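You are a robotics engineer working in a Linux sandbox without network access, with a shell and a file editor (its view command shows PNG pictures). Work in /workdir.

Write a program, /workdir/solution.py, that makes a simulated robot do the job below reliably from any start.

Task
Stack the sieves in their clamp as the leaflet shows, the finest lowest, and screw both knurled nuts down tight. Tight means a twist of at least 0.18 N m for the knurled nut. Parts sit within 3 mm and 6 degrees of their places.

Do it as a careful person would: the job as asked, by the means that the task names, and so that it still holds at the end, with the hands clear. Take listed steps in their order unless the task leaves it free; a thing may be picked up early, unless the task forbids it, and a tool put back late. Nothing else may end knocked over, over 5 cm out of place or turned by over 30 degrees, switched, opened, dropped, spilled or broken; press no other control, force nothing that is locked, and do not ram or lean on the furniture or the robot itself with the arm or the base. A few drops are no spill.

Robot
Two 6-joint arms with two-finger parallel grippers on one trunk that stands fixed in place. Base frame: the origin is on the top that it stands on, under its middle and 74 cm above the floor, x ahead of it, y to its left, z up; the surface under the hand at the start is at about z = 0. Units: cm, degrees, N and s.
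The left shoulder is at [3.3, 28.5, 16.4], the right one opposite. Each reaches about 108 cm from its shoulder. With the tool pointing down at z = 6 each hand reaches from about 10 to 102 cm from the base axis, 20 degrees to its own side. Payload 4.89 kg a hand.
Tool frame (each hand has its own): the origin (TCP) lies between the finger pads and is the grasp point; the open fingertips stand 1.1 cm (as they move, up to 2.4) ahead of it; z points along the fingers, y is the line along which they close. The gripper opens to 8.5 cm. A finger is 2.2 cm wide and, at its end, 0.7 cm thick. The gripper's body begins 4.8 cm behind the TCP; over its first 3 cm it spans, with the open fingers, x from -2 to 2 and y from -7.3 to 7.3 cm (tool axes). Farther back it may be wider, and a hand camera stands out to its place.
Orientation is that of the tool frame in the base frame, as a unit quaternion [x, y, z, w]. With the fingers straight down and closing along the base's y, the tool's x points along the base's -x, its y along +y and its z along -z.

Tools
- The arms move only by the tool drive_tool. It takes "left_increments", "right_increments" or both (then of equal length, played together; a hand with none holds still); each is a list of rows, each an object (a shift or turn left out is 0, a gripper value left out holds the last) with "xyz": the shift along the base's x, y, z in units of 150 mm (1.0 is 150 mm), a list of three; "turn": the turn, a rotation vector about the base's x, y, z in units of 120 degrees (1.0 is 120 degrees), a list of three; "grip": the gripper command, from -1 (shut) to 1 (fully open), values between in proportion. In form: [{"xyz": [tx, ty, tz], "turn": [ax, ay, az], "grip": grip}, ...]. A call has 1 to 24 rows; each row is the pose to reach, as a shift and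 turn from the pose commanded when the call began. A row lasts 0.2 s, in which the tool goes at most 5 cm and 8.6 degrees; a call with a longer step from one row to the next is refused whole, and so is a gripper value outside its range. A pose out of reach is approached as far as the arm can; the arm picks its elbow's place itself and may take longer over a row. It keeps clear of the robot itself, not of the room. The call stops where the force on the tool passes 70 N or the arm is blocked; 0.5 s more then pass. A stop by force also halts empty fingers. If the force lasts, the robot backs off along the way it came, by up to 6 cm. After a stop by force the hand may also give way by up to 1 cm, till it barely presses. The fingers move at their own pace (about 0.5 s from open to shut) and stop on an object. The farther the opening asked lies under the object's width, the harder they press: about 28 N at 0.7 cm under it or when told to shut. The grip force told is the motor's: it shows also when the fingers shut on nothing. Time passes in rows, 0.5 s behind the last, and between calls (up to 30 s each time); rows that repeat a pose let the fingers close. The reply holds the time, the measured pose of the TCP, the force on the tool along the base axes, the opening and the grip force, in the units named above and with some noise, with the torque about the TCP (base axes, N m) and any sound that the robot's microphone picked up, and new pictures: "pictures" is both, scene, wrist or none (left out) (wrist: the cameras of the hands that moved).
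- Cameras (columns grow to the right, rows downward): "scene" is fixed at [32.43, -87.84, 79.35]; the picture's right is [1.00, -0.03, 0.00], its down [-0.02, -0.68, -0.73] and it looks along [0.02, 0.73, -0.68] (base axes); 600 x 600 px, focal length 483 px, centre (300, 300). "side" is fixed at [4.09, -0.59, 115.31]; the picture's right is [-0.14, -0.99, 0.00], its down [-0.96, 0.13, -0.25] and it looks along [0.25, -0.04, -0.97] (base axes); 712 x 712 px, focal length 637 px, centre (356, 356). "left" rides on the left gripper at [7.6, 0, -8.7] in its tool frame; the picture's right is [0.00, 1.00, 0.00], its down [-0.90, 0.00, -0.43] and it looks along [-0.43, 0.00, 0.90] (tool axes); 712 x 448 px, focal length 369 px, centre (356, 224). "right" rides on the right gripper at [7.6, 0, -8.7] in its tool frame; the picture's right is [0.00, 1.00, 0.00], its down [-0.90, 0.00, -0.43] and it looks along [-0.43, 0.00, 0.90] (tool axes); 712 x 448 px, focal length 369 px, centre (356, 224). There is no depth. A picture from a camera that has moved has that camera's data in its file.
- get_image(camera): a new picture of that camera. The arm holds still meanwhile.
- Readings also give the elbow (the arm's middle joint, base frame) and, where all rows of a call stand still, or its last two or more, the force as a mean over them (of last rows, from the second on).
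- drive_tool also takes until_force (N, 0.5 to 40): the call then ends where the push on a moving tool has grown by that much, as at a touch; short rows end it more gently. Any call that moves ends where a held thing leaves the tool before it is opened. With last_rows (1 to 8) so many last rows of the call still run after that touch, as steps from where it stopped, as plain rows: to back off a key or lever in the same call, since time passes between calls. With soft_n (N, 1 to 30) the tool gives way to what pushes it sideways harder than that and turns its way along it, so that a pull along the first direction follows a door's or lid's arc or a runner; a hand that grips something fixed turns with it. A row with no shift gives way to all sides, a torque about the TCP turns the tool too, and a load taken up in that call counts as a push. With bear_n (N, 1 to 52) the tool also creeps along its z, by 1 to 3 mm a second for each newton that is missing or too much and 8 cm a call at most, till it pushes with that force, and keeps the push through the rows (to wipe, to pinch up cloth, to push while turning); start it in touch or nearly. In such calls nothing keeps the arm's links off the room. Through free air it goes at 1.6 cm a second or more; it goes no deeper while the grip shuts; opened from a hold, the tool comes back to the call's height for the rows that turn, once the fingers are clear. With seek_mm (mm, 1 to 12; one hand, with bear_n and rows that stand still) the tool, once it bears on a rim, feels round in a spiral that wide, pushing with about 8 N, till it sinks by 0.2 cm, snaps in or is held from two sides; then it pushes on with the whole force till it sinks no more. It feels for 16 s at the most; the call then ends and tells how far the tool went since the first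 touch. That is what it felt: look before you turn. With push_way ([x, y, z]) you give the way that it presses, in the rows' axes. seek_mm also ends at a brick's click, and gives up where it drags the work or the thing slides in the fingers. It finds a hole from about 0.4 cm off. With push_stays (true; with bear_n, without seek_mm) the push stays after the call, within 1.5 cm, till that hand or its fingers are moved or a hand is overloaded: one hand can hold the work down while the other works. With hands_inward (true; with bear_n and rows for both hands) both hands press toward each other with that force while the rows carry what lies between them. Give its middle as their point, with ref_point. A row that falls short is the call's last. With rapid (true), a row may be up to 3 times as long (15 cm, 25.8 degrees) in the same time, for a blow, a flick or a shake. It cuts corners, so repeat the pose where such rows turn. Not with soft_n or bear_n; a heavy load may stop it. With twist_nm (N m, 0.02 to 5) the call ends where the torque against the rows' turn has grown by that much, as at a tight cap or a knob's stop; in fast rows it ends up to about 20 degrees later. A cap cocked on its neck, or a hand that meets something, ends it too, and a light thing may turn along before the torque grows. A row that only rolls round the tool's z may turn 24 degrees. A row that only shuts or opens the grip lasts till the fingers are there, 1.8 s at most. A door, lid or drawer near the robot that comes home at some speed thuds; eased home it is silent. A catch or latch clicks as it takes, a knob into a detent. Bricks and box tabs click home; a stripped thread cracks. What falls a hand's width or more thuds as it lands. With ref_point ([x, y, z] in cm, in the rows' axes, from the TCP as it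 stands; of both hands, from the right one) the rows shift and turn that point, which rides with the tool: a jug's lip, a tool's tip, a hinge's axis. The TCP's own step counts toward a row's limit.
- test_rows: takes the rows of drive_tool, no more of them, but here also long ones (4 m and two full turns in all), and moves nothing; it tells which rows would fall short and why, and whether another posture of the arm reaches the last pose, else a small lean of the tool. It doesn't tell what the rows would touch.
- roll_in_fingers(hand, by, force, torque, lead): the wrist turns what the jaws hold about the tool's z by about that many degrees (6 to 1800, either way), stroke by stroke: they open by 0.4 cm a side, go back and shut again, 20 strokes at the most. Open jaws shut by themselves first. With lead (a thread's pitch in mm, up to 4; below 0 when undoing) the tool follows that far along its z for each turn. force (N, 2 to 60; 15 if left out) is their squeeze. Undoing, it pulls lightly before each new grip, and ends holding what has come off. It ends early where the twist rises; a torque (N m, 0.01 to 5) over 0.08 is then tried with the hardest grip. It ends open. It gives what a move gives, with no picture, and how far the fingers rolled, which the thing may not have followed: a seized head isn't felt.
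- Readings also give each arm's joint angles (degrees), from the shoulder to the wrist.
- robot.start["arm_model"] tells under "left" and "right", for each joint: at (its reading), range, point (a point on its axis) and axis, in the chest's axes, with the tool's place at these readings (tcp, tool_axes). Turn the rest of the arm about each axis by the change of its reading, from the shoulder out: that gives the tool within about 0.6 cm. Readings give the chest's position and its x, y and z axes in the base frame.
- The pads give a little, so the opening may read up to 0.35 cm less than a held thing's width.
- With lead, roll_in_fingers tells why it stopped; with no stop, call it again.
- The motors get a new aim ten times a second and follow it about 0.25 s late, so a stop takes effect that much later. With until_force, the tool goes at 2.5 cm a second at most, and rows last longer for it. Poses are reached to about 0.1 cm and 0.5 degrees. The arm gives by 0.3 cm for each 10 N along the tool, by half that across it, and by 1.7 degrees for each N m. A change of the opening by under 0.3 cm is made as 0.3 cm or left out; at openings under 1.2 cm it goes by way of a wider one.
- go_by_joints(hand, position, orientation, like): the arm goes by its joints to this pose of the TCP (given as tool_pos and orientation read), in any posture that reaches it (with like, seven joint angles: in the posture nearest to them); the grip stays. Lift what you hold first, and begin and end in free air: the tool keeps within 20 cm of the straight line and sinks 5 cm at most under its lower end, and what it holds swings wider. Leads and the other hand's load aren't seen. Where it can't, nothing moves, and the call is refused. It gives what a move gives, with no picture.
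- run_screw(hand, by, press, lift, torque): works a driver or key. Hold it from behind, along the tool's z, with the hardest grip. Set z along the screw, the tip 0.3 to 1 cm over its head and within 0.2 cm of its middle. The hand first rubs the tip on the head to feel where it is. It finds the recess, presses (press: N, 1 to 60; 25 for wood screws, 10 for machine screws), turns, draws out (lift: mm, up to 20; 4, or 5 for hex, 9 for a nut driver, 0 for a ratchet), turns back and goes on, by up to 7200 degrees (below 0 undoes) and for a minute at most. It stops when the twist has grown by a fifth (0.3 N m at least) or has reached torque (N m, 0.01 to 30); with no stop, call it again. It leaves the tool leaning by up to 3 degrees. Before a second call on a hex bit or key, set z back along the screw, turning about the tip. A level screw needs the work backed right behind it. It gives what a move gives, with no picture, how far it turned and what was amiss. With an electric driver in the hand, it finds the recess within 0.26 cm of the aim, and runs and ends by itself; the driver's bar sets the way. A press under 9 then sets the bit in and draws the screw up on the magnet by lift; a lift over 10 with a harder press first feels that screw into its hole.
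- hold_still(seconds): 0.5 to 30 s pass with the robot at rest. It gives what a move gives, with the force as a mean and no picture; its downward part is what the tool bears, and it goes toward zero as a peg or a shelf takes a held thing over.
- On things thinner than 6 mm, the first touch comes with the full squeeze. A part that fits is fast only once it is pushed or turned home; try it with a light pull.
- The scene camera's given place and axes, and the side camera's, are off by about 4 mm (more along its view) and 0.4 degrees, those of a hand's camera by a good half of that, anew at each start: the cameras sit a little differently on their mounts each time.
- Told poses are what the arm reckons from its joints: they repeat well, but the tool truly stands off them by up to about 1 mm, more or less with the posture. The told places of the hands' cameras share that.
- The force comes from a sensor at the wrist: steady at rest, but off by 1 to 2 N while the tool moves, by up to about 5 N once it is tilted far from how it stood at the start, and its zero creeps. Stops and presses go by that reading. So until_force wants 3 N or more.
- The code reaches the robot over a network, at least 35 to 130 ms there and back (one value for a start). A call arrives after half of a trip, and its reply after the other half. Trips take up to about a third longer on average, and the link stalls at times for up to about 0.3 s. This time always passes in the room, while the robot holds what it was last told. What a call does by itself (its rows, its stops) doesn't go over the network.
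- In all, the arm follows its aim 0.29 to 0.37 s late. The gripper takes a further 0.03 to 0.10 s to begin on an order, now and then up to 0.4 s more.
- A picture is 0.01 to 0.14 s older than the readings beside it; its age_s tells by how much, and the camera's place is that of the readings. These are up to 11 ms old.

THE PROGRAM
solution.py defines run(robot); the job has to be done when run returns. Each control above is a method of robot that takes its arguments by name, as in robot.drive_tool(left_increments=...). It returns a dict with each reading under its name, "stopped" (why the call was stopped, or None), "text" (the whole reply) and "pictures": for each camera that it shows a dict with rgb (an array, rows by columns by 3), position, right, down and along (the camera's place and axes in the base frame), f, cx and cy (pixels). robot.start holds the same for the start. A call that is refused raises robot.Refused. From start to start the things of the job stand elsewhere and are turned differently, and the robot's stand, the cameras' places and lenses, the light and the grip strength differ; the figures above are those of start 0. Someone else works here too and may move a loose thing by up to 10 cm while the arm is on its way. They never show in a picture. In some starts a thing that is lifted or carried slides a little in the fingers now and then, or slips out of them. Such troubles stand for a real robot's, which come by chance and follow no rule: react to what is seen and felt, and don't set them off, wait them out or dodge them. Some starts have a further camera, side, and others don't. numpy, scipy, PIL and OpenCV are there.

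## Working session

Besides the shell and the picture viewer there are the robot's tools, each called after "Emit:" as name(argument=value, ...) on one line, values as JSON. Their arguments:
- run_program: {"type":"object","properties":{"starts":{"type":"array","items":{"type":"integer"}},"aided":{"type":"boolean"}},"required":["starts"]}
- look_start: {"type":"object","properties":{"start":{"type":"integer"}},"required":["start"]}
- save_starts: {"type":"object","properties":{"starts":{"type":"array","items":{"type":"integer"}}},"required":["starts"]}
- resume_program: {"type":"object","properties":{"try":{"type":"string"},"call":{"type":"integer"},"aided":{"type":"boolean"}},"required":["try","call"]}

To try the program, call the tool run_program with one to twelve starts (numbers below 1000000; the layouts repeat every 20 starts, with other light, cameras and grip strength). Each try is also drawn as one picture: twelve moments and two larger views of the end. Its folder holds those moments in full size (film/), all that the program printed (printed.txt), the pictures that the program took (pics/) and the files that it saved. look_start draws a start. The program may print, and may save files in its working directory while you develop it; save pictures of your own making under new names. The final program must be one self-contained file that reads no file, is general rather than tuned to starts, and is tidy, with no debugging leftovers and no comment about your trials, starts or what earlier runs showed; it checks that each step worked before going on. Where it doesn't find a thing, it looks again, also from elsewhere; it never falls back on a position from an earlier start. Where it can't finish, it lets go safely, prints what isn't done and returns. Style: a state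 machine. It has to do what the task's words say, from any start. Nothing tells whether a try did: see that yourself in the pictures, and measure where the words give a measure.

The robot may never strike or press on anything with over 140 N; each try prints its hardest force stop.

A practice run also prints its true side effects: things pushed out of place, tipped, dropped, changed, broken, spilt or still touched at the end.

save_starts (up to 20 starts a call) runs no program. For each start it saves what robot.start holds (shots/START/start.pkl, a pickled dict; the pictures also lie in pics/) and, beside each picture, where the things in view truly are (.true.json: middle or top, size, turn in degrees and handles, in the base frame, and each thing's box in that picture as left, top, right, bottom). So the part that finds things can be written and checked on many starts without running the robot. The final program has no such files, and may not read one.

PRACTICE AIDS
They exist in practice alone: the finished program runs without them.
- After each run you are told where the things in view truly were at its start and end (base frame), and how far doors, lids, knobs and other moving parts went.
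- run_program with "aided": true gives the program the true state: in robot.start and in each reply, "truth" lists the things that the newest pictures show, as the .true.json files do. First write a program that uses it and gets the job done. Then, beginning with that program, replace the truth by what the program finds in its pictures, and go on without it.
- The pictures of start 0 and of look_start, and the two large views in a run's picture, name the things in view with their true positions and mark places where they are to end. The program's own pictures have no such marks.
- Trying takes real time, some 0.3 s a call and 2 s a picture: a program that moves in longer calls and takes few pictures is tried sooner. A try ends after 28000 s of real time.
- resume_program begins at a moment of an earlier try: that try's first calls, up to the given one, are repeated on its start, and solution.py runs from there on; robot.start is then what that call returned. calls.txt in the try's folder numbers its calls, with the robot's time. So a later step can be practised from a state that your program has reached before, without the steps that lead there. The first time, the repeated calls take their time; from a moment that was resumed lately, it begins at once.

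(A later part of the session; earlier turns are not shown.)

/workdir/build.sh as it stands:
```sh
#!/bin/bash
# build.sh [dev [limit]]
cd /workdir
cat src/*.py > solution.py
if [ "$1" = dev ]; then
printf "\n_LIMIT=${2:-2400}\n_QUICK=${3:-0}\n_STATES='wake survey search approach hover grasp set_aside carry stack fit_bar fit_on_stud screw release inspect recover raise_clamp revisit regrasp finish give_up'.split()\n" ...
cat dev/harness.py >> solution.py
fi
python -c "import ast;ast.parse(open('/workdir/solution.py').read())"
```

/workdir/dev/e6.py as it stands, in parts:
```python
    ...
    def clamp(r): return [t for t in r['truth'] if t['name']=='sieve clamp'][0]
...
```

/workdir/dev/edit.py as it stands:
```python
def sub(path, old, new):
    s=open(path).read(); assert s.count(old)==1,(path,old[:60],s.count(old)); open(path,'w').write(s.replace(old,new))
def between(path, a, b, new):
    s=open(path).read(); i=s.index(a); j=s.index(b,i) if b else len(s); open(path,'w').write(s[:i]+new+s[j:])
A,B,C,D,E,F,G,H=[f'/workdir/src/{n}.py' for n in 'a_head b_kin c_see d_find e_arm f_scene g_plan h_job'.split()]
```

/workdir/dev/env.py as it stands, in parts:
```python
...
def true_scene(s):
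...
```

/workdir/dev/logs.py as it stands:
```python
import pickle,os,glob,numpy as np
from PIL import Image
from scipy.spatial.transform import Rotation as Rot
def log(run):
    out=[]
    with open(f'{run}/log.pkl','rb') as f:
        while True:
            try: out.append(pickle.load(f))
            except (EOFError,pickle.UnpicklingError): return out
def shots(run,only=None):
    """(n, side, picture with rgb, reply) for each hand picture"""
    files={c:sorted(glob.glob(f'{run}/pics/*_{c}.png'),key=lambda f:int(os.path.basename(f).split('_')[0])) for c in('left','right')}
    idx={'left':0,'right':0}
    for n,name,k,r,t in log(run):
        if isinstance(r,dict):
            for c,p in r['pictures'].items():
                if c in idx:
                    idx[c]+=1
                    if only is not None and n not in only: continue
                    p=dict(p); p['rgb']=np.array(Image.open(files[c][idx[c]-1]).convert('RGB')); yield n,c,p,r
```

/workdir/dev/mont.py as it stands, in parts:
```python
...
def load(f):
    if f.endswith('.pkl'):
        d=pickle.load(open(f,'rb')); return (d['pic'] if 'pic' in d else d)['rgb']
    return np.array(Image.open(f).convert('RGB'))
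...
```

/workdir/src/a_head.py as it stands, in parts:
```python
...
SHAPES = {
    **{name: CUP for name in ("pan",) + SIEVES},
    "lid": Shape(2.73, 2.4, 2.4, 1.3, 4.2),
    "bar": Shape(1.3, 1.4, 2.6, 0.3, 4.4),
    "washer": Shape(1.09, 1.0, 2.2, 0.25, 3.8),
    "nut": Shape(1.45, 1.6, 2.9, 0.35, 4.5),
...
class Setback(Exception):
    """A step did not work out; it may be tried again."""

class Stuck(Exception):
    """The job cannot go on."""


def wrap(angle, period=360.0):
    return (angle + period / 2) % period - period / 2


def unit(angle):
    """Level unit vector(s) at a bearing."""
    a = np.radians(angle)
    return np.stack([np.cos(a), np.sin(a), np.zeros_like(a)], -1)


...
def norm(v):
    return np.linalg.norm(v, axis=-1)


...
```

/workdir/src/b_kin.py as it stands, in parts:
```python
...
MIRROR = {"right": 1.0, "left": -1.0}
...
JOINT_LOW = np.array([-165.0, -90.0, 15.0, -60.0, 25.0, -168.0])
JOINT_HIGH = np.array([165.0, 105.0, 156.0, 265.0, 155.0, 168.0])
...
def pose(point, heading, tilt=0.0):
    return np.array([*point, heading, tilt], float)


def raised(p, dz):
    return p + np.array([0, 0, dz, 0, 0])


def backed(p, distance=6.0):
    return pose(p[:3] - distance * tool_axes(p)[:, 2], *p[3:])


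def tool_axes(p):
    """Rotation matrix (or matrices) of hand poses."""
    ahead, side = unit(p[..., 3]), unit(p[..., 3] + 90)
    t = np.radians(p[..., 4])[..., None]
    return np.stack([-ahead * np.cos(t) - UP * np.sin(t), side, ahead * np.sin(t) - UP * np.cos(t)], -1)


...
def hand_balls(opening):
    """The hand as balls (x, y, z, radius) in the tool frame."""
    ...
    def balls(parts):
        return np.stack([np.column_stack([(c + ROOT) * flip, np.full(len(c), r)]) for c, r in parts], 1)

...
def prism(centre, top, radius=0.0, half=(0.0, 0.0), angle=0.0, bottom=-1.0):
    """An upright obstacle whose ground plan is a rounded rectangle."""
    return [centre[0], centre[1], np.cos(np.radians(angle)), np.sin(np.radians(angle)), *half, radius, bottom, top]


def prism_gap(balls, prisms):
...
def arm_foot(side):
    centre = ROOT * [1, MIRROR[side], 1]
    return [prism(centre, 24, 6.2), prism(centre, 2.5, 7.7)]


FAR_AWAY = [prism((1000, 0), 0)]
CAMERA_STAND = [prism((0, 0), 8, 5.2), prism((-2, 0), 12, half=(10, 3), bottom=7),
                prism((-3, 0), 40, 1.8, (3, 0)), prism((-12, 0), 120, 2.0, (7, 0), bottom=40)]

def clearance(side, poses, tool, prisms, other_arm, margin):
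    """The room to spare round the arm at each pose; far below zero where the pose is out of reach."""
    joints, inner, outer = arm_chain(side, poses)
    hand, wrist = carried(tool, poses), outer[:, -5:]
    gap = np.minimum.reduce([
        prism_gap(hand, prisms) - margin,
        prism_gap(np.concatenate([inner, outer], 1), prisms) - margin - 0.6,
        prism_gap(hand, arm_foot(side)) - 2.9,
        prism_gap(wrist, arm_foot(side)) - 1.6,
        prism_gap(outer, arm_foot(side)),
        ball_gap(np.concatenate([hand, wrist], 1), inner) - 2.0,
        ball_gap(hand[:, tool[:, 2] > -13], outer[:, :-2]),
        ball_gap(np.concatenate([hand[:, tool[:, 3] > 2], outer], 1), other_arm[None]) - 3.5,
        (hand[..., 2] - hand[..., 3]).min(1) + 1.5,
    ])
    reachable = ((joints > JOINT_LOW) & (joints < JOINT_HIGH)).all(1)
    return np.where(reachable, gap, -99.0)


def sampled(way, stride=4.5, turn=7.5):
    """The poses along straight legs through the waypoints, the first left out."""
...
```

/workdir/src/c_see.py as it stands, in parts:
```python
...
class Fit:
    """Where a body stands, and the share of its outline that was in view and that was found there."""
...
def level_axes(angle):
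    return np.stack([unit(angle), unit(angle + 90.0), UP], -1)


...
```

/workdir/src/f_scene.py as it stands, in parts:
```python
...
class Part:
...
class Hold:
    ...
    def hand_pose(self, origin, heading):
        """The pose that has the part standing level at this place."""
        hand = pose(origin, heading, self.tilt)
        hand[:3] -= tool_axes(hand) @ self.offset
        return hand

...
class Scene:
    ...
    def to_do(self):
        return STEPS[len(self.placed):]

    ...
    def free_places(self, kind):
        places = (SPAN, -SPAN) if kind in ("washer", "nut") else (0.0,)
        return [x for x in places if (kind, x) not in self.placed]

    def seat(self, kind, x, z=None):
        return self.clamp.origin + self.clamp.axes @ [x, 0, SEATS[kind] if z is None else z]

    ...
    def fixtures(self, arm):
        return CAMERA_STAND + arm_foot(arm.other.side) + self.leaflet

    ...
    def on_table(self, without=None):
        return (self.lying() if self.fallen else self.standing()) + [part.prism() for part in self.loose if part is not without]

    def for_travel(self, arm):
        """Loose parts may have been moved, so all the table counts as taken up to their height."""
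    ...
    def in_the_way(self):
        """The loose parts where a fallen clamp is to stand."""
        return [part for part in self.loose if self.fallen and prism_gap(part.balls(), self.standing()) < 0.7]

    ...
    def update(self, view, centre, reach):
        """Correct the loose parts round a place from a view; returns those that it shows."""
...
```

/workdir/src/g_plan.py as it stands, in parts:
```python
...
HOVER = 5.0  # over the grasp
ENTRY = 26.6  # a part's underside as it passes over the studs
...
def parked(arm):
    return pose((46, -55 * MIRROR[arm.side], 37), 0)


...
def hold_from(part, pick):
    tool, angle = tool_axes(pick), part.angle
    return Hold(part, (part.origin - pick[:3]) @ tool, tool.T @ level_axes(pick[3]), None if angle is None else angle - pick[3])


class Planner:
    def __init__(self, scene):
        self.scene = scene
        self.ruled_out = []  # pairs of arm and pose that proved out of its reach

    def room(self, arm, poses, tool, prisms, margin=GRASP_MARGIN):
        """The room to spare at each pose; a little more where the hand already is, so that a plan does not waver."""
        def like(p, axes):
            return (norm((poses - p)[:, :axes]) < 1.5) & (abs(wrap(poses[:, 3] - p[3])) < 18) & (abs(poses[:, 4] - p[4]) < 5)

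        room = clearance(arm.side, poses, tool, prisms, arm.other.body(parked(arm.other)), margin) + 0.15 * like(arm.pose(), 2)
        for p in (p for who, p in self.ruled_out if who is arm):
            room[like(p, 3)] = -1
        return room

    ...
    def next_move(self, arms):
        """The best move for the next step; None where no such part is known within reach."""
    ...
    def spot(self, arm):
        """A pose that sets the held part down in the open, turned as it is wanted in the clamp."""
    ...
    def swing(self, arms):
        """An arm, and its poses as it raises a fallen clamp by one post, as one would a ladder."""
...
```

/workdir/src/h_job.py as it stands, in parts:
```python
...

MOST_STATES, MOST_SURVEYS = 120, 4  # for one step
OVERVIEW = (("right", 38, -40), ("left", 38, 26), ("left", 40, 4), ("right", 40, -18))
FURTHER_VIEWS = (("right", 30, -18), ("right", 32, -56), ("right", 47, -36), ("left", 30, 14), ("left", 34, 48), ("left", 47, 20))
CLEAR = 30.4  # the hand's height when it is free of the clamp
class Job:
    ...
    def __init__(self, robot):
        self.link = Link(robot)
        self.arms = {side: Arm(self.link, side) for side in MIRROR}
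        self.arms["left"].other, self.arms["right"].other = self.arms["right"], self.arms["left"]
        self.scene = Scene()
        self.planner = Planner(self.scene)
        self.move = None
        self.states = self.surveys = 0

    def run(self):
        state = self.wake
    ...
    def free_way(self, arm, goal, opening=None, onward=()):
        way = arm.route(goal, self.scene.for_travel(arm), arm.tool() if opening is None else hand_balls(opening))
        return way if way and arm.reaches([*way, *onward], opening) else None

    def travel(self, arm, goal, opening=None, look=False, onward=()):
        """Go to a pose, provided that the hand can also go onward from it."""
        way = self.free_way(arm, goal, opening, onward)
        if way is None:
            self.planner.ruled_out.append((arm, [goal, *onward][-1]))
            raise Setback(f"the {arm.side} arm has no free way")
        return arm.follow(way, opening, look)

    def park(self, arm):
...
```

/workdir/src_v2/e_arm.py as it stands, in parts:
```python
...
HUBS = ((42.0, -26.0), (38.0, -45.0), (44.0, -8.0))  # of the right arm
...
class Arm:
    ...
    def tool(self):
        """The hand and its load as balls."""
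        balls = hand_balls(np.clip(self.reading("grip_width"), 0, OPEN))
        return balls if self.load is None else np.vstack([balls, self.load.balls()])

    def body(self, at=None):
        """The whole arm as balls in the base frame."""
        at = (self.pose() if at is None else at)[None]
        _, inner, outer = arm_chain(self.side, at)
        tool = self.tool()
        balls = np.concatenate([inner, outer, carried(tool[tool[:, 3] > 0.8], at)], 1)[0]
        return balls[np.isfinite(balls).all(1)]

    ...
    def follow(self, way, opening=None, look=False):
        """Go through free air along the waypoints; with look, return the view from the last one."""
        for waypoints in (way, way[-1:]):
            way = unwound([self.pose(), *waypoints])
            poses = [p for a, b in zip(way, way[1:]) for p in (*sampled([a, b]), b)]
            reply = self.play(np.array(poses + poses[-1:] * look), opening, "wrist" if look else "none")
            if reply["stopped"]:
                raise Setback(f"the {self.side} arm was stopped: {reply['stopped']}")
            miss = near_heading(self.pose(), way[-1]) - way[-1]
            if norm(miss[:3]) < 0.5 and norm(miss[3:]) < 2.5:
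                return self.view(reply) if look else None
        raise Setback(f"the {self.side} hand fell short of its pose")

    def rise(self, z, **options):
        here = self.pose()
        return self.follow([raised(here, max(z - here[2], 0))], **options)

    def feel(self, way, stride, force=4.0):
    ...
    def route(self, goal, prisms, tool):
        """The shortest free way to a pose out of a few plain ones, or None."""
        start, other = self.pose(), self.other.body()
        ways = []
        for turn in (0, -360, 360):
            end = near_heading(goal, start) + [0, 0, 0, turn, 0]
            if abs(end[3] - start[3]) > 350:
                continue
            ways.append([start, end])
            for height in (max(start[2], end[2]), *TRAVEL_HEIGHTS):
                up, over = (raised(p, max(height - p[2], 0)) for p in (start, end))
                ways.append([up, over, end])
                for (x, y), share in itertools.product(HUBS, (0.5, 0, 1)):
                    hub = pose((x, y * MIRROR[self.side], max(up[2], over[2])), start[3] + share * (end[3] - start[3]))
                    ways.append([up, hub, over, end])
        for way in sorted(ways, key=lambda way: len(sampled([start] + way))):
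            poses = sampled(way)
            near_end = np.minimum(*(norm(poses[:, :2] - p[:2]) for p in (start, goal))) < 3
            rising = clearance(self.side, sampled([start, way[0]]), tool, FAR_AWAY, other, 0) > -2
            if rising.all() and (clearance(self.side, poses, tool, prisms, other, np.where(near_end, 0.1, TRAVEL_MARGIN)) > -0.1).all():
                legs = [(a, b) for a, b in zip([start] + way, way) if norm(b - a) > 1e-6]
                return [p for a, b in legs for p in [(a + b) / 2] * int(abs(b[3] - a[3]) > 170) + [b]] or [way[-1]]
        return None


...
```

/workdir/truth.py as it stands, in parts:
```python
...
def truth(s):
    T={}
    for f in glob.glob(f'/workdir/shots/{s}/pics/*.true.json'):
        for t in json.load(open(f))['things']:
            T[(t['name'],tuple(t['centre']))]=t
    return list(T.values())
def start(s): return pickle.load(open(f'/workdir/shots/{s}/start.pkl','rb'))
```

```bash
cd /workdir; ls dev; cat dev/t_plan.py; cat dev/t_fall.py; cat dev/x3.py; cat truth.py; python - <<'E'
import sys; sys.path[:0]=['/workdir','/workdir/dev']
from truth import truth
for t in truth(14): print(t)
E
```

```text
base.py
e1.py
e2.py
e3.py
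e4.py
e5.py
e6.py
edit.py
env.py
fake.py
geo.py
harness.py
logs.py
mont.py
names.py
t_bar.py
t_cam.py
t_clamp.py
t_col.py
t_dim.py
t_dim2.py
t_events.py
t_fall.py
t_far.py
t_far2.py
t_far3.py
t_find.py
t_fing.py
t_fit.py
t_hold.py
t_hold2.py
t_hold3.py
t_kin.py
t_lab.py
t_meas.py
t_pan.py
t_pitch.py
t_plan.py
t_probe.py
t_rim.py
t_rim2.py
t_scr.py
t_self.py
t_self2.py
t_slide.py
t_stud.py
t_stud2.py
t_stud3.py
t_stud4.py
t_surv.py
t_tip.py
t_wall.py
t_x.py
x1.py
x2.py
x3.py
exec(open('/workdir/dev/env.py').read())
def fake_arms():
    class L: readings={}
    arms={s:Arm(L,s) for s in MIRROR}; arms['left'].other=arms['right']; arms['right'].other=arms['left']
    def put(a,p,w=8.5):
        L.readings.update({a.side+'_tool_pos':p[:3],a.side+'_orientation':Rotation.from_matrix(tool_axes(p)).as_quat(),a.side+'_grip_width':w})
    for a in arms.values(): put(a,parked(a))
    return arms,put
def simulate(sc,label):
    arms,put=fake_arms(); pl=Planner(sc,list(arms.values())); out=[]; t0=time.time(); rows=0
    def go(a,goal,tool,w,what):
        nonlocal rows
        way=a.route(goal,sc.for_travel(a),tool)
        if way is None: out.append(f'NOWAY-{what}')
        else: rows+=len(sampled([a.pose()]+way))
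        put(a,goal,w)
    while sc.to_do():
        k=sc.to_do()[0]; sh=SHAPES[k]
        try: m=pl.next_move()
        except Setback as e: out.append('**'+str(e)); sc.loose.remove([p for p in sc.loose if p.kind==k][0]); sc.placed.append((k,sc.free_places(k)[0])); continue
        a=m.arm; go(a.other,parked(a.other),hand_balls(8.5),8.5,'park'); go(a,raised(m.pick,HOVER),hand_balls(sh.opening),sh.width,'pick')
        a.load=hold_from(m.part,m.pick); sc.loose.remove(m.part)
        if m.place is None:
            out.append(f"{k[:3]}:{a.side[0]}{wrap(m.pick[3]):.0f}/T{m.pick[4]:.0f}")
            try: g=pl.spot(a)
            except Setback as e: out.append('**'+str(e)); break
            go(a,raised(g,HOVER),a.tool(),sh.opening,'spot'); h=a.load; p=h.part; p.origin=g[:3]+tool_axes(g)@h.offset; p.angle=None if h.angle is None else h.angle+g[3]; p.set_aside+=1; sc.loose.append(p); a.load=None
            if p.set_aside>3: out.append('**LOOP'); break
        else:
            out.append(f"{k[:3]}:{a.side[0]}{wrap(m.pick[3]):.0f}>{wrap(m.heading-sc.front()-180):.0f}")
            g=a.load.hand_pose(sc.seat(k,m.place,ENTRY),m.heading); go(a,g,a.tool(),sh.opening,'clamp'); a.load=None; sc.placed.append((k,m.place))
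    print(label,' '.join(out),rows,round(time.time()-t0,1),flush=True)
if __name__=='__main__':
    for s in (map(int,sys.argv[1:]) if sys.argv[1:] else [s for s in range(20) if s!=14]): simulate(true_scene(s),s)
from env import *
import time
run='/workdir/runs/021_start14'
S=[x for x in shots(run,[4,6,8,12,16,18,20,37]) if x[0]>0]
M={}; ims=[]
for n,c,p,r in S:
    if c not in M: M[c]=fitted_camera(p,mkview(c,p,r).table_colour())
    v=mkview(c,p,r,M[c]); t=time.time()
    if n<30:
        R=sightings(v,None,'fallen')
        print(n,c,np.array(r[c+'_tool_pos']),'%.1fs'%(time.time()-t),[(f.origin,round(f.angle,1),round(f.found,2),round(f.in_view,2),round(m,2)) for f,m in R])
        if R: f=R[0][0]
    else:
        sc=Scene(); sc.clamp=f; sc.fallen=True; print(sc.refit_clamp(v),sc.clamp); f=sc.clamp
    if n in (8,16,20,37): ims.append(draw(v,[(fallen_outline,f)],None,1))
mont(ims,2,'/workdir/pics/m.png')

_normal=Job.run
def _key(n):
    for k in SHAPES:
        if k in n.split() and n!='sieve clamp': return k
def _x3(self):
    R=_R[0]; sc=self.scene
    T={}
    cl=[t for t in self.link.readings['truth'] if t['name']=='sieve clamp']
    if cl and cl[0]['tilt']>50: return _normal(self)
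    rng=np.random.default_rng(int(abs(self.link.readings['left_tool_pos'][0])*100))
    self.wake(); self.survey()
    todo=list(sc.loose); rng.shuffle(todo)
    for part in todo:
      try:
        if part not in sc.loose: continue
        natural=rng.random()<0.5 or part.kind=='bar'
        t0=0 if natural else rng.choice([-45,-60,-70,45])
        ms=[self.planner.awkward(a,part,t0) for a in self.arms.values()]
        m=min(ms,key=lambda m:m.cost)
        if not np.isfinite(m.cost): continue
        self.move=m; arm=m.arm; self.park(arm.other)
        if part not in sc.update(self.travel(arm,raised(m.pick,HOVER),SHAPES[part.kind].opening,True,[m.pick]),part.origin,8): continue
        m=self.move=self.planner.awkward(arm,part,t0)
        if not np.isfinite(m.cost): continue
        self.travel(arm,raised(m.pick,HOVER),SHAPES[part.kind].opening,False,[m.pick])
        if self.grasp()==self.approach: continue
        if natural:
            a=arm.pose(); tgt=pose(at_height(sc.clamp.origin,29.6),a[3]+rng.uniform(-30,30),0)
            way=self.free_way(arm,tgt)
            if way is None: arm.let_go(); continue
            P=sampled(unwound([a,*way])); k=rng.integers(1,len(P))
            if k>1: arm.play(P[:max(k-3,1)])
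            rest=P[max(k-3,1):k+2][:20]
            rows=arm.rows(rest); 
            for r in list(rows.values())[0][-3:]: r['grip']=grip_value(SHAPES[part.kind].opening)
            self.link.call('drive_tool',**rows); arm.load=None
        else:
            g=self.planner.spot(arm) if False else None
            for _ in range(30):
                tgt=pose((rng.uniform(28,46),rng.uniform(-40,30),rng.uniform(9,13)),arm.pose()[3]+rng.uniform(-40,40),rng.choice([20,45,45]) if t0<0 else rng.choice([-45,-70]))
                if norm((tgt[:3]-sc.clamp.origin)[:2])>12 and self.free_way(arm,tgt): break
            self.travel(arm,tgt); arm.let_go()
        at=arm.pose(); self.link.call('hold_still',seconds=2)
        arm.rise(CLEAR)
        v=self.overview(arm.side,np.clip(at[0]+5,30,46),np.clip(at[1],-45,40))
        c=[t for t in self.link.readings['truth'] if _key(t['name'])==part.kind and all(norm(np.array(t['centre'][:2])-p.origin[:2])>1 for p in sc.loose if p.kind==part.kind)]
        c=sorted(c,key=lambda t:norm(np.array(t['centre'][:2])-at[:2]))
        R.note('DROP',part.kind,'natural' if natural else f'tilt {t0}',at,[(t['centre'],t['tilt']) for t in c])
        if c:
            p=np.array(c[0]['centre'])
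            sc.loose=[q for q in sc.loose if norm(q.origin[:2]-p[:2])>5.5]
            if c[0]['tilt']>4 or c[0]['foot_top_z'][0]>0.3:
                for h,z in ((rng.uniform(-60,60),14),(rng.uniform(-90,90),9)):
                    g=pose(at_height(p,z+max(p[2]-1.3,0)),h,0)
                    if self.free_way(arm,g,OPEN): self.travel(arm,g,OPEN,True); R.note('SHOT',part.kind)
                arm.rise(CLEAR)
      except Setback as e:
        R.note('skip',e)
        for a in self.arms.values():
            if a.load: a.let_go()
        try: self.wake()
        except Setback: return
    for p in OVERVIEW: self.overview(*p)
    R.note('END')
Job.run=_x3
import json,glob,pickle
def truth(s):
    T={}
    for f in glob.glob(f'/workdir/shots/{s}/pics/*.true.json'):
        for t in json.load(open(f))['things']:
            T[(t['name'],tuple(t['centre']))]=t
    return list(T.values())
def start(s): return pickle.load(open(f'/workdir/shots/{s}/start.pkl','rb'))
{'name': 'sieve clamp', 'centre': [52.7, 14.6, 2.8], 'size': [19.0, 10.0, 23.8], 'yaw': 131.0, 'tilt': 102, 'foot_top_z': [-4.5, 10.2], 'box': [6, 0, 415, 186]}
{'name': 'collecting pan', 'centre': [13.5, -6.5, 1.3], 'size': [5.6, 5.6, 2.6], 'yaw': -55.0, 'tilt': 0, 'foot_top_z': [0.0, 2.6]}
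{'name': 'purple sieve', 'centre': [33.5, -47.5, 1.3], 'size': [5.6, 5.6, 2.6], 'yaw': -134.0, 'tilt': 0, 'foot_top_z': [0.0, 2.6]}
{'name': 'blue sieve', 'centre': [32.8, 18.6, 1.3], 'size': [5.6, 5.6, 2.6], 'yaw': -122.0, 'tilt': 0, 'foot_top_z': [0.0, 2.6]}
{'name': 'teal sieve', 'centre': [12.8, -54.3, 1.3], 'size': [5.6, 5.6, 2.6], 'yaw': -103.0, 'tilt': 0, 'foot_top_z': [0.0, 2.6]}
{'name': 'green sieve', 'centre': [23.8, 2.4, 1.3], 'size': [5.6, 5.6, 2.6], 'yaw': -86.0, 'tilt': 0, 'foot_top_z': [0.0, 2.6]}
{'name': 'yellow sieve', 'centre': [14.0, -26.1, 1.3], 'size': [5.6, 5.6, 2.6], 'yaw': -107.0, 'tilt': 0, 'foot_top_z': [0.0, 2.6]}
{'name': 'orange sieve', 'centre': [35.3, 6.3, 1.3], 'size': [5.6, 5.6, 2.6], 'yaw': -50.0, 'tilt': 0, 'foot_top_z': [0.0, 2.6]}
{'name': 'red sieve', 'centre': [23.1, -45.1, 1.3], 'size': [5.6, 5.6, 2.6], 'yaw': -74.0, 'tilt': 0, 'foot_top_z': [0.0, 2.6]}
{'name': 'sieve lid', 'centre': [20.6, 17.7, 1.2], 'size': [5.6, 5.6, 2.4], 'yaw': -108.0, 'tilt': 0, 'foot_top_z': [0.0, 2.4]}
{'name': 'clamp bar', 'centre': [53.1, 1.3, 0.7], 'size': [17.0, 2.6, 1.4], 'yaw': -65.0, 'tilt': 0, 'foot_top_z': [0.0, 1.4], 'box': [23, 0, 206, 102]}
{'name': 'thick washer', 'centre': [31.3, -3.5, 0.5], 'size': [2.2, 2.1, 1.0], 'yaw': -81.0, 'tilt': 0, 'foot_top_z': [0.0, 1.0]}
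{'name': 'thick washer', 'centre': [42.5, -25.4, 0.5], 'size': [2.2, 2.1, 1.0], 'yaw': -111.0, 'tilt': 0, 'foot_top_z': [0.0, 1.0]}
{'name': 'knurled nut', 'centre': [39.3, -37.5, 0.8], 'size': [2.9, 2.9, 1.6], 'yaw': -167.0, 'tilt': 0, 'foot_top_z': [0.0, 1.6]}
{'name': 'knurled nut', 'centre': [48.9, -43.9, 0.8], 'size': [2.9, 2.9, 1.6], 'yaw': -173.0, 'tilt': 0, 'foot_top_z': [0.0, 1.6]}
{'name': 'leaflet', 'centre': [65.3, -21.0, 13.3], 'size': [42.0, 19.3, 26.5], 'yaw': -99.0, 'tilt': 0, 'foot_top_z': [0.0, 26.5], 'box': [0, 93, 151, 320]}
```

```bash
cd /workdir; cat dev/t_wall.py; ls runs/022_start14 runs/022_start14/film shots/14/pics; python - <<'E'
import sys; sys.path[:0]=['/workdir/dev']
from env import *
for x in log('/workdir/runs/022_start14'):
    if x[0] in (36,37,53): print(x[0],x[1],x[3]['text'][:900] if isinstance(x[3],dict) else x[3])
E
```

```text
from env import *
ims=[]
x,y=np.meshgrid(np.arange(100,40,-0.4),np.arange(80,-80,-0.4),indexing='ij'); P=np.dstack([x,y,0*x])
for s in range(20):
    st=start(s); acc=np.zeros(P.shape,np.float32); w=np.zeros(P.shape[:2],np.float32)
    for c in('left','right'):
        v=mkview(c,st['pictures'][c],st); px=v.project(P); m=sample(v.open_to_view,px)*(((P-v.eye)@v.axes)[...,2]>1)
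        acc+=sample(v.rgb,px)*m[...,None]; w+=m
    im=(acc/np.maximum(w,1e-3)[...,None]).clip(0,255).astype(np.uint8).copy()
    for X in (60,70,80): cv2.line(im,(0,int((100-X)/0.4)),(12,int((100-X)/0.4)),(255,0,0),1); cv2.line(im,(388,int((100-X)/0.4)),(400,int((100-X)/0.4)),(255,0,0),1)
    cv2.line(im,(0,75),(400,75),(0,255,0),1)
    ims.append(im)
mont(ims,4,'/workdir/pics/m.png',[str(i) for i in range(20)])
runs/022_start14:
calls.txt
film
film.png
log.pkl
pics
printed.txt
solution.py
states.pkl
trace.txt

runs/022_start14/film:
00_0s.png
01_13s.png
02_33s.png
03_48s.png
04_61s.png
05_74s.png
06_90s.png
07_100s.png
08_115s.png
09_131s.png
10_158s.png
11_169s.png

shots/14/pics:
000_left.json
000_left.png
000_left.true.json
000_right.json
000_right.png
000_right.true.json
000_scene.json
000_scene.png
000_scene.true.json
000_side.json
000_side.png
000_side.true.json
36 test_rows every row is in reach
37 drive_tool time_s: 78.9
left_tool_pos: [57.36, 12.52, 8.22]
left_orientation: [-0.317, 0.854, -0.141, -0.388]
left_wrist_force: [1.3, 0.5, -1.4]
left_mean force: [3.72, -1.21, -0.93]
left_moment: [-0.13, 0.24, -0.05]
left_grip_width: 4.0
left_grip_force: 0.1
left_joint angles: [3.8, 35.9, 0.0, 85.3, 82.0, 58.5, 33.1]
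left_elbow: [30.81, 39.71, 50.8]
right_tool_pos: [46.03, -54.98, 36.91]
right_orientation: [0.0, 1.0, 0.0, 0.0]
right_wrist_force: [0.6, 0.0, 0.3]
right_mean force: [1.24, -0.1, -0.41]
right_moment: [-0.01, 0.07, -0.01]
right_grip_width: 8.51
right_grip_force: 0.1
right_joint angles: [-36.5, -12.4, 0.0, 97.7, 85.3, 90.1, -36.5]
right_elbow: [-0.9, -36.0, 57.9]
left joints allow a turn about the tool's z of: [200.0, -140.0]
the left wrist leant on something, up to 90 N
chest position: [-0.0, -0.0, 16.4]
chest axes: [[1.0, -0.0001, 0.0], [0.0001, 1.0, 0.0], [0.0, 0.0, 1.0]]
hardest press
53 drive_tool time_s: 107.0
left_tool_pos: [57.28, 16.97, 11.36]
left_orientation: [-0.286, 0.877, -0.116, -0.367]
left_wrist_force: [1.0, 1.0, -1.2]
left_moment: [-0.17, 0.2, 0.03]
left_grip_width: 4.06
left_grip_force: 0.0
left_joint angles: [1.4, 32.4, 0.0, 84.2, 77.8, 64.7, 28.5]
left_elbow: [28.79, 40.7, 52.29]
right_tool_pos: [46.04, -55.03, 37.06]
right_orientation: [0.001, 1.0, 0.0, 0.0]
right_wrist_force: [0.4, 0.0, 0.5]
right_moment: [-0.02, 0.08, -0.01]
right_grip_width: 8.51
right_grip_force: 0.0
right_joint angles: [-36.6, -12.4, 0.0, 97.5, 85.1, 90.0, -36.5]
right_elbow: [-0.9, -36.02, 57.9]
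left joints allow a turn about the tool's z of: [200.0, -140.0]
the left wrist leant on something, up to 131 N
chest position: [-0.0, -0.0, 16.4]
chest axes: [[1.0, -0.0001, 0.0], [0.0001, 1.0, 0.0], [0.0, 0.0, 1.0]]
hardest press of base, trunk or arm so far: 82 N
stops so far: 2
stopped in row 13 (
```

View /workdir/shots/14/pics/000_scene.png

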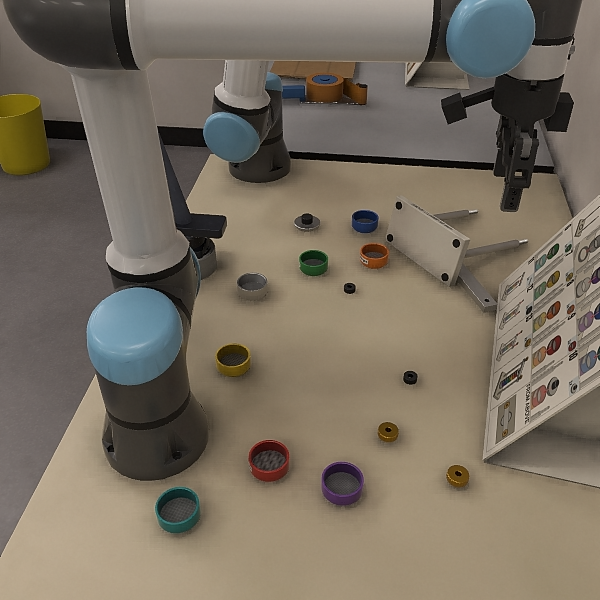

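```bash
cd /workdir/dev; python - <<'E'
from env import *
for s in (14,34,54):
  for x in log(f'/workdir/runs/022_start{s}'):
    r=x[3]
    if isinstance(r,dict) and r.get('stopped') and 'blocked' in r['stopped']:
        class L: readings=r
        a=Arm(L,'left'); b=a.body(); i=(b[:,0]+b[:,3]).argmax()
        print(s,x[0],a.pose(),b[i],(b[:,0]+b[:,3]).max(), [l for l in r['text'].split('\n') if 'leant' in l])
E
```

```text
14 37 [ 57.36  12.52   8.22  40.6  -48.76] [72.78 25.73 26.02  4.2 ] 76.97610277587567 ['the left wrist leant on something, up to 90 N']
14 53 [ 57.28  16.97  11.36  35.97 -45.3 ] [72.81 28.24 30.35  4.2 ] 77.01142193227614 ['the left wrist leant on something, up to 131 N']
14 69 [ 57.2   16.78  11.46  36.26 -45.58] [72.75 28.18 30.36  4.2 ] 76.94895248734846 ['the left wrist leant on something, up to 57 N']
14 85 [ 57.22  16.06  11.49  37.32 -46.85] [72.89 28.   29.95  4.2 ] 77.08689983665714 ['the left wrist leant on something, up to 157 N']
34 37 [ 57.45  12.57   8.02  39.9  -47.84] [72.8  25.41 26.14  4.2 ] 77.00298129273128 ['the left wrist leant on something, up to 204 N']
34 53 [ 57.26  16.76  11.39  36.09 -45.74] [72.89 28.15 30.23  4.2 ] 77.0860553579757 ['the left wrist leant on something, up to 66 N']
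34 69 [ 57.29  16.64  11.15  36.66 -45.99] [72.87 28.23 29.91  4.2 ] 77.06942560346066 ['the left wrist leant on something, up to 72 N']
34 85 [ 57.33  16.65  11.17  36.53 -45.62] [72.84 28.14 30.05  4.2 ] 77.03624511504943 ['the left wrist leant on something, up to 67 N']
54 37 [ 57.4   12.55   8.12  40.24 -48.07] [72.73 25.53 26.16  4.2 ] 76.93473141674032 ['the left wrist leant on something, up to 89 N']
54 53 [ 57.21  17.16  11.59  36.09 -45.45] [72.76 28.49 30.53  4.2 ] 76.95800023932473 ['the left wrist leant on something, up to 76 N']
54 69 [ 57.19  17.22  11.67  35.74 -45.3 ] [72.77 28.43 30.66  4.2 ] 76.96905122702677 ['the left wrist leant on something, up to 138 N']
54 85 [ 57.32  17.11  11.47  36.23 -45.22] [72.78 28.44 30.49  4.2 ] 76.98031618312072 ['the left wrist leant on something, up to 119 N']
```

```bash
cd /workdir; cat runs/0{15,16,17,18,19,22}_*/trace.txt 2>/dev/null | grep -o "stop: .*" | sed 's/row [0-9]*/row N/; s/(left hand)/(H)/; s/(right hand)/(H)/' | sort | uniq -c | sort -rn | head -20; cd dev; python - <<'E'
from env import *
import re,collections
C=collections.Counter()
for run in sorted(glob.glob('/workdir/runs/0*_start*')):
    if not os.path.exists(run+'/log.pkl'): continue
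    try: L=log(run)
    except Exception as e: continue
    for x in L:
        r=x[3]
        if isinstance(r,dict) and r.get('stopped'): C[re.sub(r'[\d.]+|left|right','N',r['stopped'])]+=1
for k,v in C.most_common(): print(v,k)
E
```

```text
     76 stop: the twist at the wrist rose to the torque asked for
     12 stop: stopped in row N (H): the arm was blocked (hand on something outside); the comman
      7 stop: the jaws are shut, and hold nothing
      2 stop: the grip shut on nothing
      2 stop: stopped in row N (H): the held thing left the tool; the commanded pose is now the 
      2 stop: stopped in row N (H): the held thing left the tool; the commanded pose is now the
      1 stop: stopped in row N (H): the held thing left the tool; the commanded pose is now th
1116 stopped in row N (N hand): the force on the tool changed by as much as was asked; the commanded pose now lies on the row's line, as far along as the tool got
88 the twist at the wrist rose to the torque asked for
16 stopped in row N (N hand): it sank and bears again, or is held from two sides; the commanded pose is now the measured one
12 stopped in row N (N hand): the held thing N the tool; the commanded pose is now the measured one
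12 stopped in row N (N hand): the arm was blocked (hand on something outside); the commanded pose is now the measured one
7 the jaws are shut, and hold nothing
2 the grip shut on nothing
```

```bash
cd /workdir/dev; python - <<'E'
exec(open('edit.py').read())
sub(A,'''class Stuck(Exception):''','''class Bump(Setback):
    """An arm ran into something."""


class Stuck(Exception):''')
sub(B,'''FAR_AWAY = [prism((1000, 0), 0)]
''','''FAR_AWAY = [prism((1000, 0), 0)]
WALL = [prism((86, 0), 200, half=(10, 200))]  # behind the table
''')
sub(F,'''return CAMERA_STAND + arm_foot(arm.other.side) + self.leaflet''','''return WALL + CAMERA_STAND + arm_foot(arm.other.side) + self.leaflet''')
sub(B,'''    reachable = ((joints > JOINT_LOW) & (joints < JOINT_HIGH)).all(1)
    return np.where(reachable, gap, -99.0)
''','''    return np.where(((joints > JOINT_LOW) & (joints < JOINT_HIGH)).all(1), gap, -99.0)
''')
sub(E,'''                raise Setback(f"the {self.side} arm was stopped: {reply['stopped']}")
''','''                trouble = Setback if "held thing" in reply["stopped"] else Bump
                raise trouble(f"the {self.side} arm was {reply['stopped']}")
''')
sub(E,'''        here = self.pose()
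        return self.follow([raised(here, max(z - here[2], 0))], **options)
''','''        """Go straight up to a height; a leaning hand goes only as high as the arm can take it."""
        here = self.pose()
        poses = sampled([here, raised(here, max(z - here[2], 0))], 2.0)
        free = clearance(self.side, raised(poses, 1.0), self.tool(), WALL, self.other.body(), 0) > -2
        return self.follow([here, *poses[np.cumprod(free) > 0]][-1:], **options)
''')
sub(E,'''                up, over = (raised(p, max(height - p[2], 0)) for p in (start, end))
                ways.append([up, over, end])
                for (x, y), share in itertools.product(HUBS, (0.5, 0, 1)):
                    hub = pose((x, y * MIRROR[self.side], max(up[2], over[2])), start[3] + share * (end[3] - start[3]))
                    ways.append([up, hub, over, end])
''','''                up, over = (raised(p, max(height - p[2], 0)) for p in (start, end))
                hubs = [[pose((x, y * MIRROR[self.side], max(up[2], over[2])), start[3] + share * (end[3] - start[3]))]
                        for (x, y), share in itertools.product(HUBS, (0.5, 0, 1))]
                outward = [[up]] + [[start, pose(up[:3], up[3])]] * int(abs(start[4]) > 5)
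                inward = [[over, end]] + [[pose(over[:3], over[3]), end]] * int(abs(end[4]) > 5)
                ways += [a + b + c for a, b, c in itertools.product(outward, [[]] + hubs, inward)]
''')
sub(G,'''        self.ruled_out = []  # pairs of arm and pose that proved out of its reach
''','''        self.ruled_out = []  # pairs of arm and pose to which there was no way
        self.blocked = []  # and those on the way to which it ran into something
''')
sub(G,"for p in (p for who, p in self.ruled_out if who is arm):","for p in (p for who, p in self.ruled_out + self.blocked if who is arm):")
sub(H,'''        way = self.free_way(arm, goal, opening, onward)
        if way is None:
            self.planner.ruled_out.append((arm, [goal, *onward][-1]))
            raise Setback(f"the {arm.side} arm has no free way")
        return arm.follow(way, opening, look)
''','''        way, aims = self.free_way(arm, goal, opening, onward), [(arm, p) for p in (goal, *onward)]
        if way is None:
            self.planner.ruled_out.append(aims[-1])
            raise Setback(f"the {arm.side} arm has no free way")
        try:
            return arm.follow(way, opening, look)
        except Bump:
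            self.planner.blocked += aims
            self.bumps += 1
            if self.bumps == MOST_BUMPS:
                raise Stuck("something unseen is in the arms' way") from None
            raise
''')
sub(H,"self.states = self.surveys = 0\n\n    def run","self.states = self.surveys = self.bumps = 0\n\n    def run")
sub(H,"MOST_STATES, MOST_SURVEYS = 120, 4  # for one step\n","MOST_STATES, MOST_SURVEYS = 120, 4  # for one step\nMOST_BUMPS = 3\n")
E
cd /workdir; ./build.sh && python dev/names.py
```

```text
undefined {}
unused []
attrs ['Refused', 'T', 'all', 'append', 'argmax', 'argmin', 'as_matrix', 'as_rotvec', 'astype', 'clear', 'copy', 'count', 'fromkeys', 'get', 'join', 'max', 'min', 'pop', 'reduce', 'remove', 'reshape', 'shape', 'solve', 'start', 'sum', 'tolist', 'values']
longest line 144 lines 1816
```

```bash
cd /workdir/dev; python - <<'E'
exec(open('edit.py').read())
sub(E,'''        free = clearance(self.side, raised(poses, 1.0), self.tool(), WALL, self.other.body(), 0) > -2
        return self.follow([here, *poses[np.cumprod(free) > 0]][-1:], **options)
''','''        if abs(here[4]) > 5:
            free = clearance(self.side, raised(poses, 1.0), self.tool(), WALL, self.other.body(), 0) > -2
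            poses = [here, *poses[np.cumprod(free) > 0]]
        return self.follow(poses[-1:], **options)
''')
E
cat > t_plan.py <<'E'
from env import *
from multiprocessing import Pool
def fake_arms():
    class L: readings={}
    arms={s:Arm(L,s) for s in MIRROR}; arms['left'].other=arms['right']; arms['right'].other=arms['left']
    def put(a,p,w=None):
        L.readings.update({a.side+'_tool_pos':p[:3],a.side+'_orientation':Rotation.from_matrix(tool_axes(p)).as_quat()})
        if w is not None: L.readings[a.side+'_grip_width']=w
    for a in arms.values():
        put(a,parked(a),8.5); a.follow=partial(lambda a,way,**k:put(a,way[-1]),a)
    return arms,put
def simulate(sc,label,rng=None):
    arms,put=fake_arms(); pl=Planner(sc); out=[]; t0=time.time(); rows=0; bad=[]
    def go(a,goal,tool,w,what):
        nonlocal rows
        way=a.route(goal,sc.for_travel(a),tool)
        if way is None: bad.append(f'NOWAY-{what} {a.side} {a.pose()}>{goal}')
        else: rows+=len(sampled([a.pose()]+way))
        put(a,goal,w)
    n=0
    while sc.to_do():
        n+=1
        if n>45: bad.append('LOOP'); break
        k=sc.to_do()[0]
        if sc.fallen and not sc.in_the_way():
            try: a,sw=pl.swing(arms.values())
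            except Stuck as e: bad.append(str(e)); break
            go(a.other,parked(a.other),hand_balls(8.5),8.5,'park'); go(a,raised(sw[0],HOVER),hand_balls(4),4,'swing'); out.append(f'swing:{a.side}{sw[0]}')
            put(a,backed(sw[-1])); sc.fallen=False; a.rise(37)
            for s,x,y in OVERVIEW:
                if norm(arms[s].other.pose()[:2]-(x,y))<32: go(arms[s].other,parked(arms[s].other),hand_balls(8.5),8.5,'park')
                go(arms[s],pose((x,y,37),0,-25),hand_balls(8.5),8.5,'overview')
            continue
        if rng is not None and rng.random()<0.08:
            p=[p for p in sc.loose if p.kind==k][0]
            for _ in range(50):
                q=Part(p.kind,p.origin+unit(rng.uniform(0,360))*rng.uniform(4,10),p.angle,1.0)
                if legal(sc,q,p,0.8): p.origin=q.origin; break
        m=pl.next_move(arms.values())
        if m is None:
            p=[p for p in sc.loose if p.kind==k][0]
            bad.append(f'UNREACHABLE {k} {p.origin} clamp {sc.clamp.origin} {sc.clamp.angle:.0f}'); sc.loose.remove(p); sc.placed.append((k,sc.free_places(k)[0])); continue
        k=m.part.kind; sh=SHAPES[k]
        a=m.arm; go(a.other,parked(a.other),hand_balls(8.5),8.5,'park'); go(a,raised(m.pick,HOVER),hand_balls(sh.opening),sh.width,'pick')
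        if abs(m.pick[4])>5:
            a.rise(30); s=a.side; go(a,parked(a),hand_balls(8.5),8.5,'escape'); put(a,raised(m.pick,HOVER),sh.width)
        a.load=hold_from(m.part,m.pick); sc.loose.remove(m.part)
        if m.place is None:
            out.append(f"{k[:3]}:{a.side[0]}{wrap(m.pick[3]):.0f}/T{m.pick[4]:.0f}")
            try: g=pl.spot(a)
            except Setback as e: bad.append(str(e)); break
            go(a,raised(g,HOVER),a.tool(),sh.opening,'spot'); h=a.load; p=h.part; p.origin=g[:3]+tool_axes(g)@h.offset; p.angle=None if h.angle is None else h.angle+g[3]; p.set_aside+=1; sc.loose.append(p); a.load=None
            if p.set_aside>3: bad.append(f'LOOP {k} clamp {sc.clamp.origin} {sc.clamp.angle:.0f}'); break
        else:
            out.append(f"{k[:3]}:{a.side[0]}")
            g=a.load.hand_pose(sc.seat(k,m.place,ENTRY),m.heading); go(a,g,a.tool(),sh.opening,'clamp'); a.load=None; sc.placed.append((k,m.place))
    return label,out,bad,rows,round(time.time()-t0,1)
def legal(sc,q,without,gap):
    if not(9<q.origin[0]<55 and -58<q.origin[1]<42): return False
    b=q.balls()
    return prism_gap(b,sc.on_table(without))>gap and prism_gap(b,sc.leaflet[:1])>1 and prism_gap(b,arm_foot('left')+arm_foot('right')+CAMERA_STAND[:1])>2.0
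def synthetic(seed):
    rng=np.random.default_rng(seed); sc=true_scene(int(rng.choice([s for s in range(20) if s!=14])))
    sc.clamp=Fit(np.array([rng.uniform(22,33),rng.uniform(-23,4),0]),level_axes(rng.uniform(-130,-60)))
    parts,sc.loose=sc.loose,[]
    for p in parts:
        while True:
            q=Part(p.kind,np.array([rng.uniform(11,53),rng.uniform(-55,37),0]),None if p.angle is None else p.angle+rng.uniform(-15,15),1.0)
            if legal(sc,q,None,2.0): sc.loose.append(q); break
    return simulate(sc,seed,rng)
def real(s):
    sc=true_scene(s)
    if s==14: sc.clamp=Fit(np.array([39.7,3.5,0]),level_axes(-49.)); sc.fallen=True
    return simulate(sc,s)
if __name__=='__main__':
    cv2.setNumThreads(1)
    with Pool(os.cpu_count()) as P:
        R=P.imap(real,range(20)) if sys.argv[1]=='real' else P.imap(synthetic,range(int(sys.argv[1]),int(sys.argv[2])))
        for label,out,bad,rows,t in R:
            if bad or sys.argv[1]=='real': print(label,' '.join(o for o in out if '/' in o or 'sw' in o),bad,rows,t,flush=True)
E
nproc; OMP_NUM_THREADS=1 timeout 550 python t_plan.py real
```

```text
2
0 blu:l0/T-15 tea:r-20/T-45 yel:r30/T-15 red:r45/T-35 [] 538 9.3
1 tea:r75/T-15 gre:l-5/T-15 lid:l-55/T-25 [] 530 8.0
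2 yel:r30/T-25 red:r10/T-15 lid:l-45/T-15 was:r0/T-15 [] 539 9.2
3 yel:r25/T-15 lid:l-30/T-15 [] 519 6.8
4 blu:l15/T-15 gre:l-35/T-15 ora:l-10/T-15 red:r45/T-25 lid:l-45/T-35 [] 531 10.8
5 tea:r25/T-15 gre:l5/T-15 red:r55/T-15 lid:l-65/T-15 nut:r25/T-15 [] 550 10.7
6 tea:r-45/T-15 yel:r40/T-15 red:r85/T-25 lid:l-30/T-15 was:r50/T-15 [] 532 10.8
7 tea:r-45/T-15 yel:r55/T-15 red:r-25/T-15 lid:l-15/T-15 [] 527 9.6
8 tea:r-60/T-25 yel:r70/T-45 red:r-10/T-45 was:r-10/T-35 was:r-90/T-35 [] 627 11.2
9 yel:r40/T-15 red:r85/T-25 lid:l-35/T-15 was:r0/T-15 [] 514 9.7
10 tea:r-60/T-35 yel:r0/T-35 red:r-15/T-45 [] 592 8.8
11 tea:r80/T-25 gre:l-40/T-15 red:r0/T-15 lid:l-75/T-25 was:l-30/T-15 [] 573 10.9
12 tea:r-20/T-15 gre:l-10/T-15 red:r10/T-15 lid:l-40/T-35 [] 536 9.7
13 blu:l5/T-15 tea:r-45/T-15 yel:r-35/T-15 lid:l-35/T-15 [] 511 9.9
14 ora:l10/T0 swing:left[ 51.34  22.89   2.79  41.   -51.8 ] tea:r-40/T-35 yel:r60/T-25 red:r-10/T-25 [] 571 10.6
15 tea:r-10/T-15 gre:l-45/T-15 lid:l-25/T-15 bar:l-92/T-15 [] 562 8.6
16 tea:r-45/T-15 yel:r-15/T-15 red:r85/T-25 lid:l-40/T-15 [] 586 9.4
17 lid:l-5/T-35 [] 433 5.3
18 tea:r-20/T-15 yel:r50/T-25 red:r-5/T-15 lid:l-30/T-15 was:r-50/T-15 [] 539 10.5
19 tea:r0/T-15 gre:l-30/T-15 ora:l0/T-15 red:r60/T-25 lid:l-65/T-35 [] 562 11.0
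```

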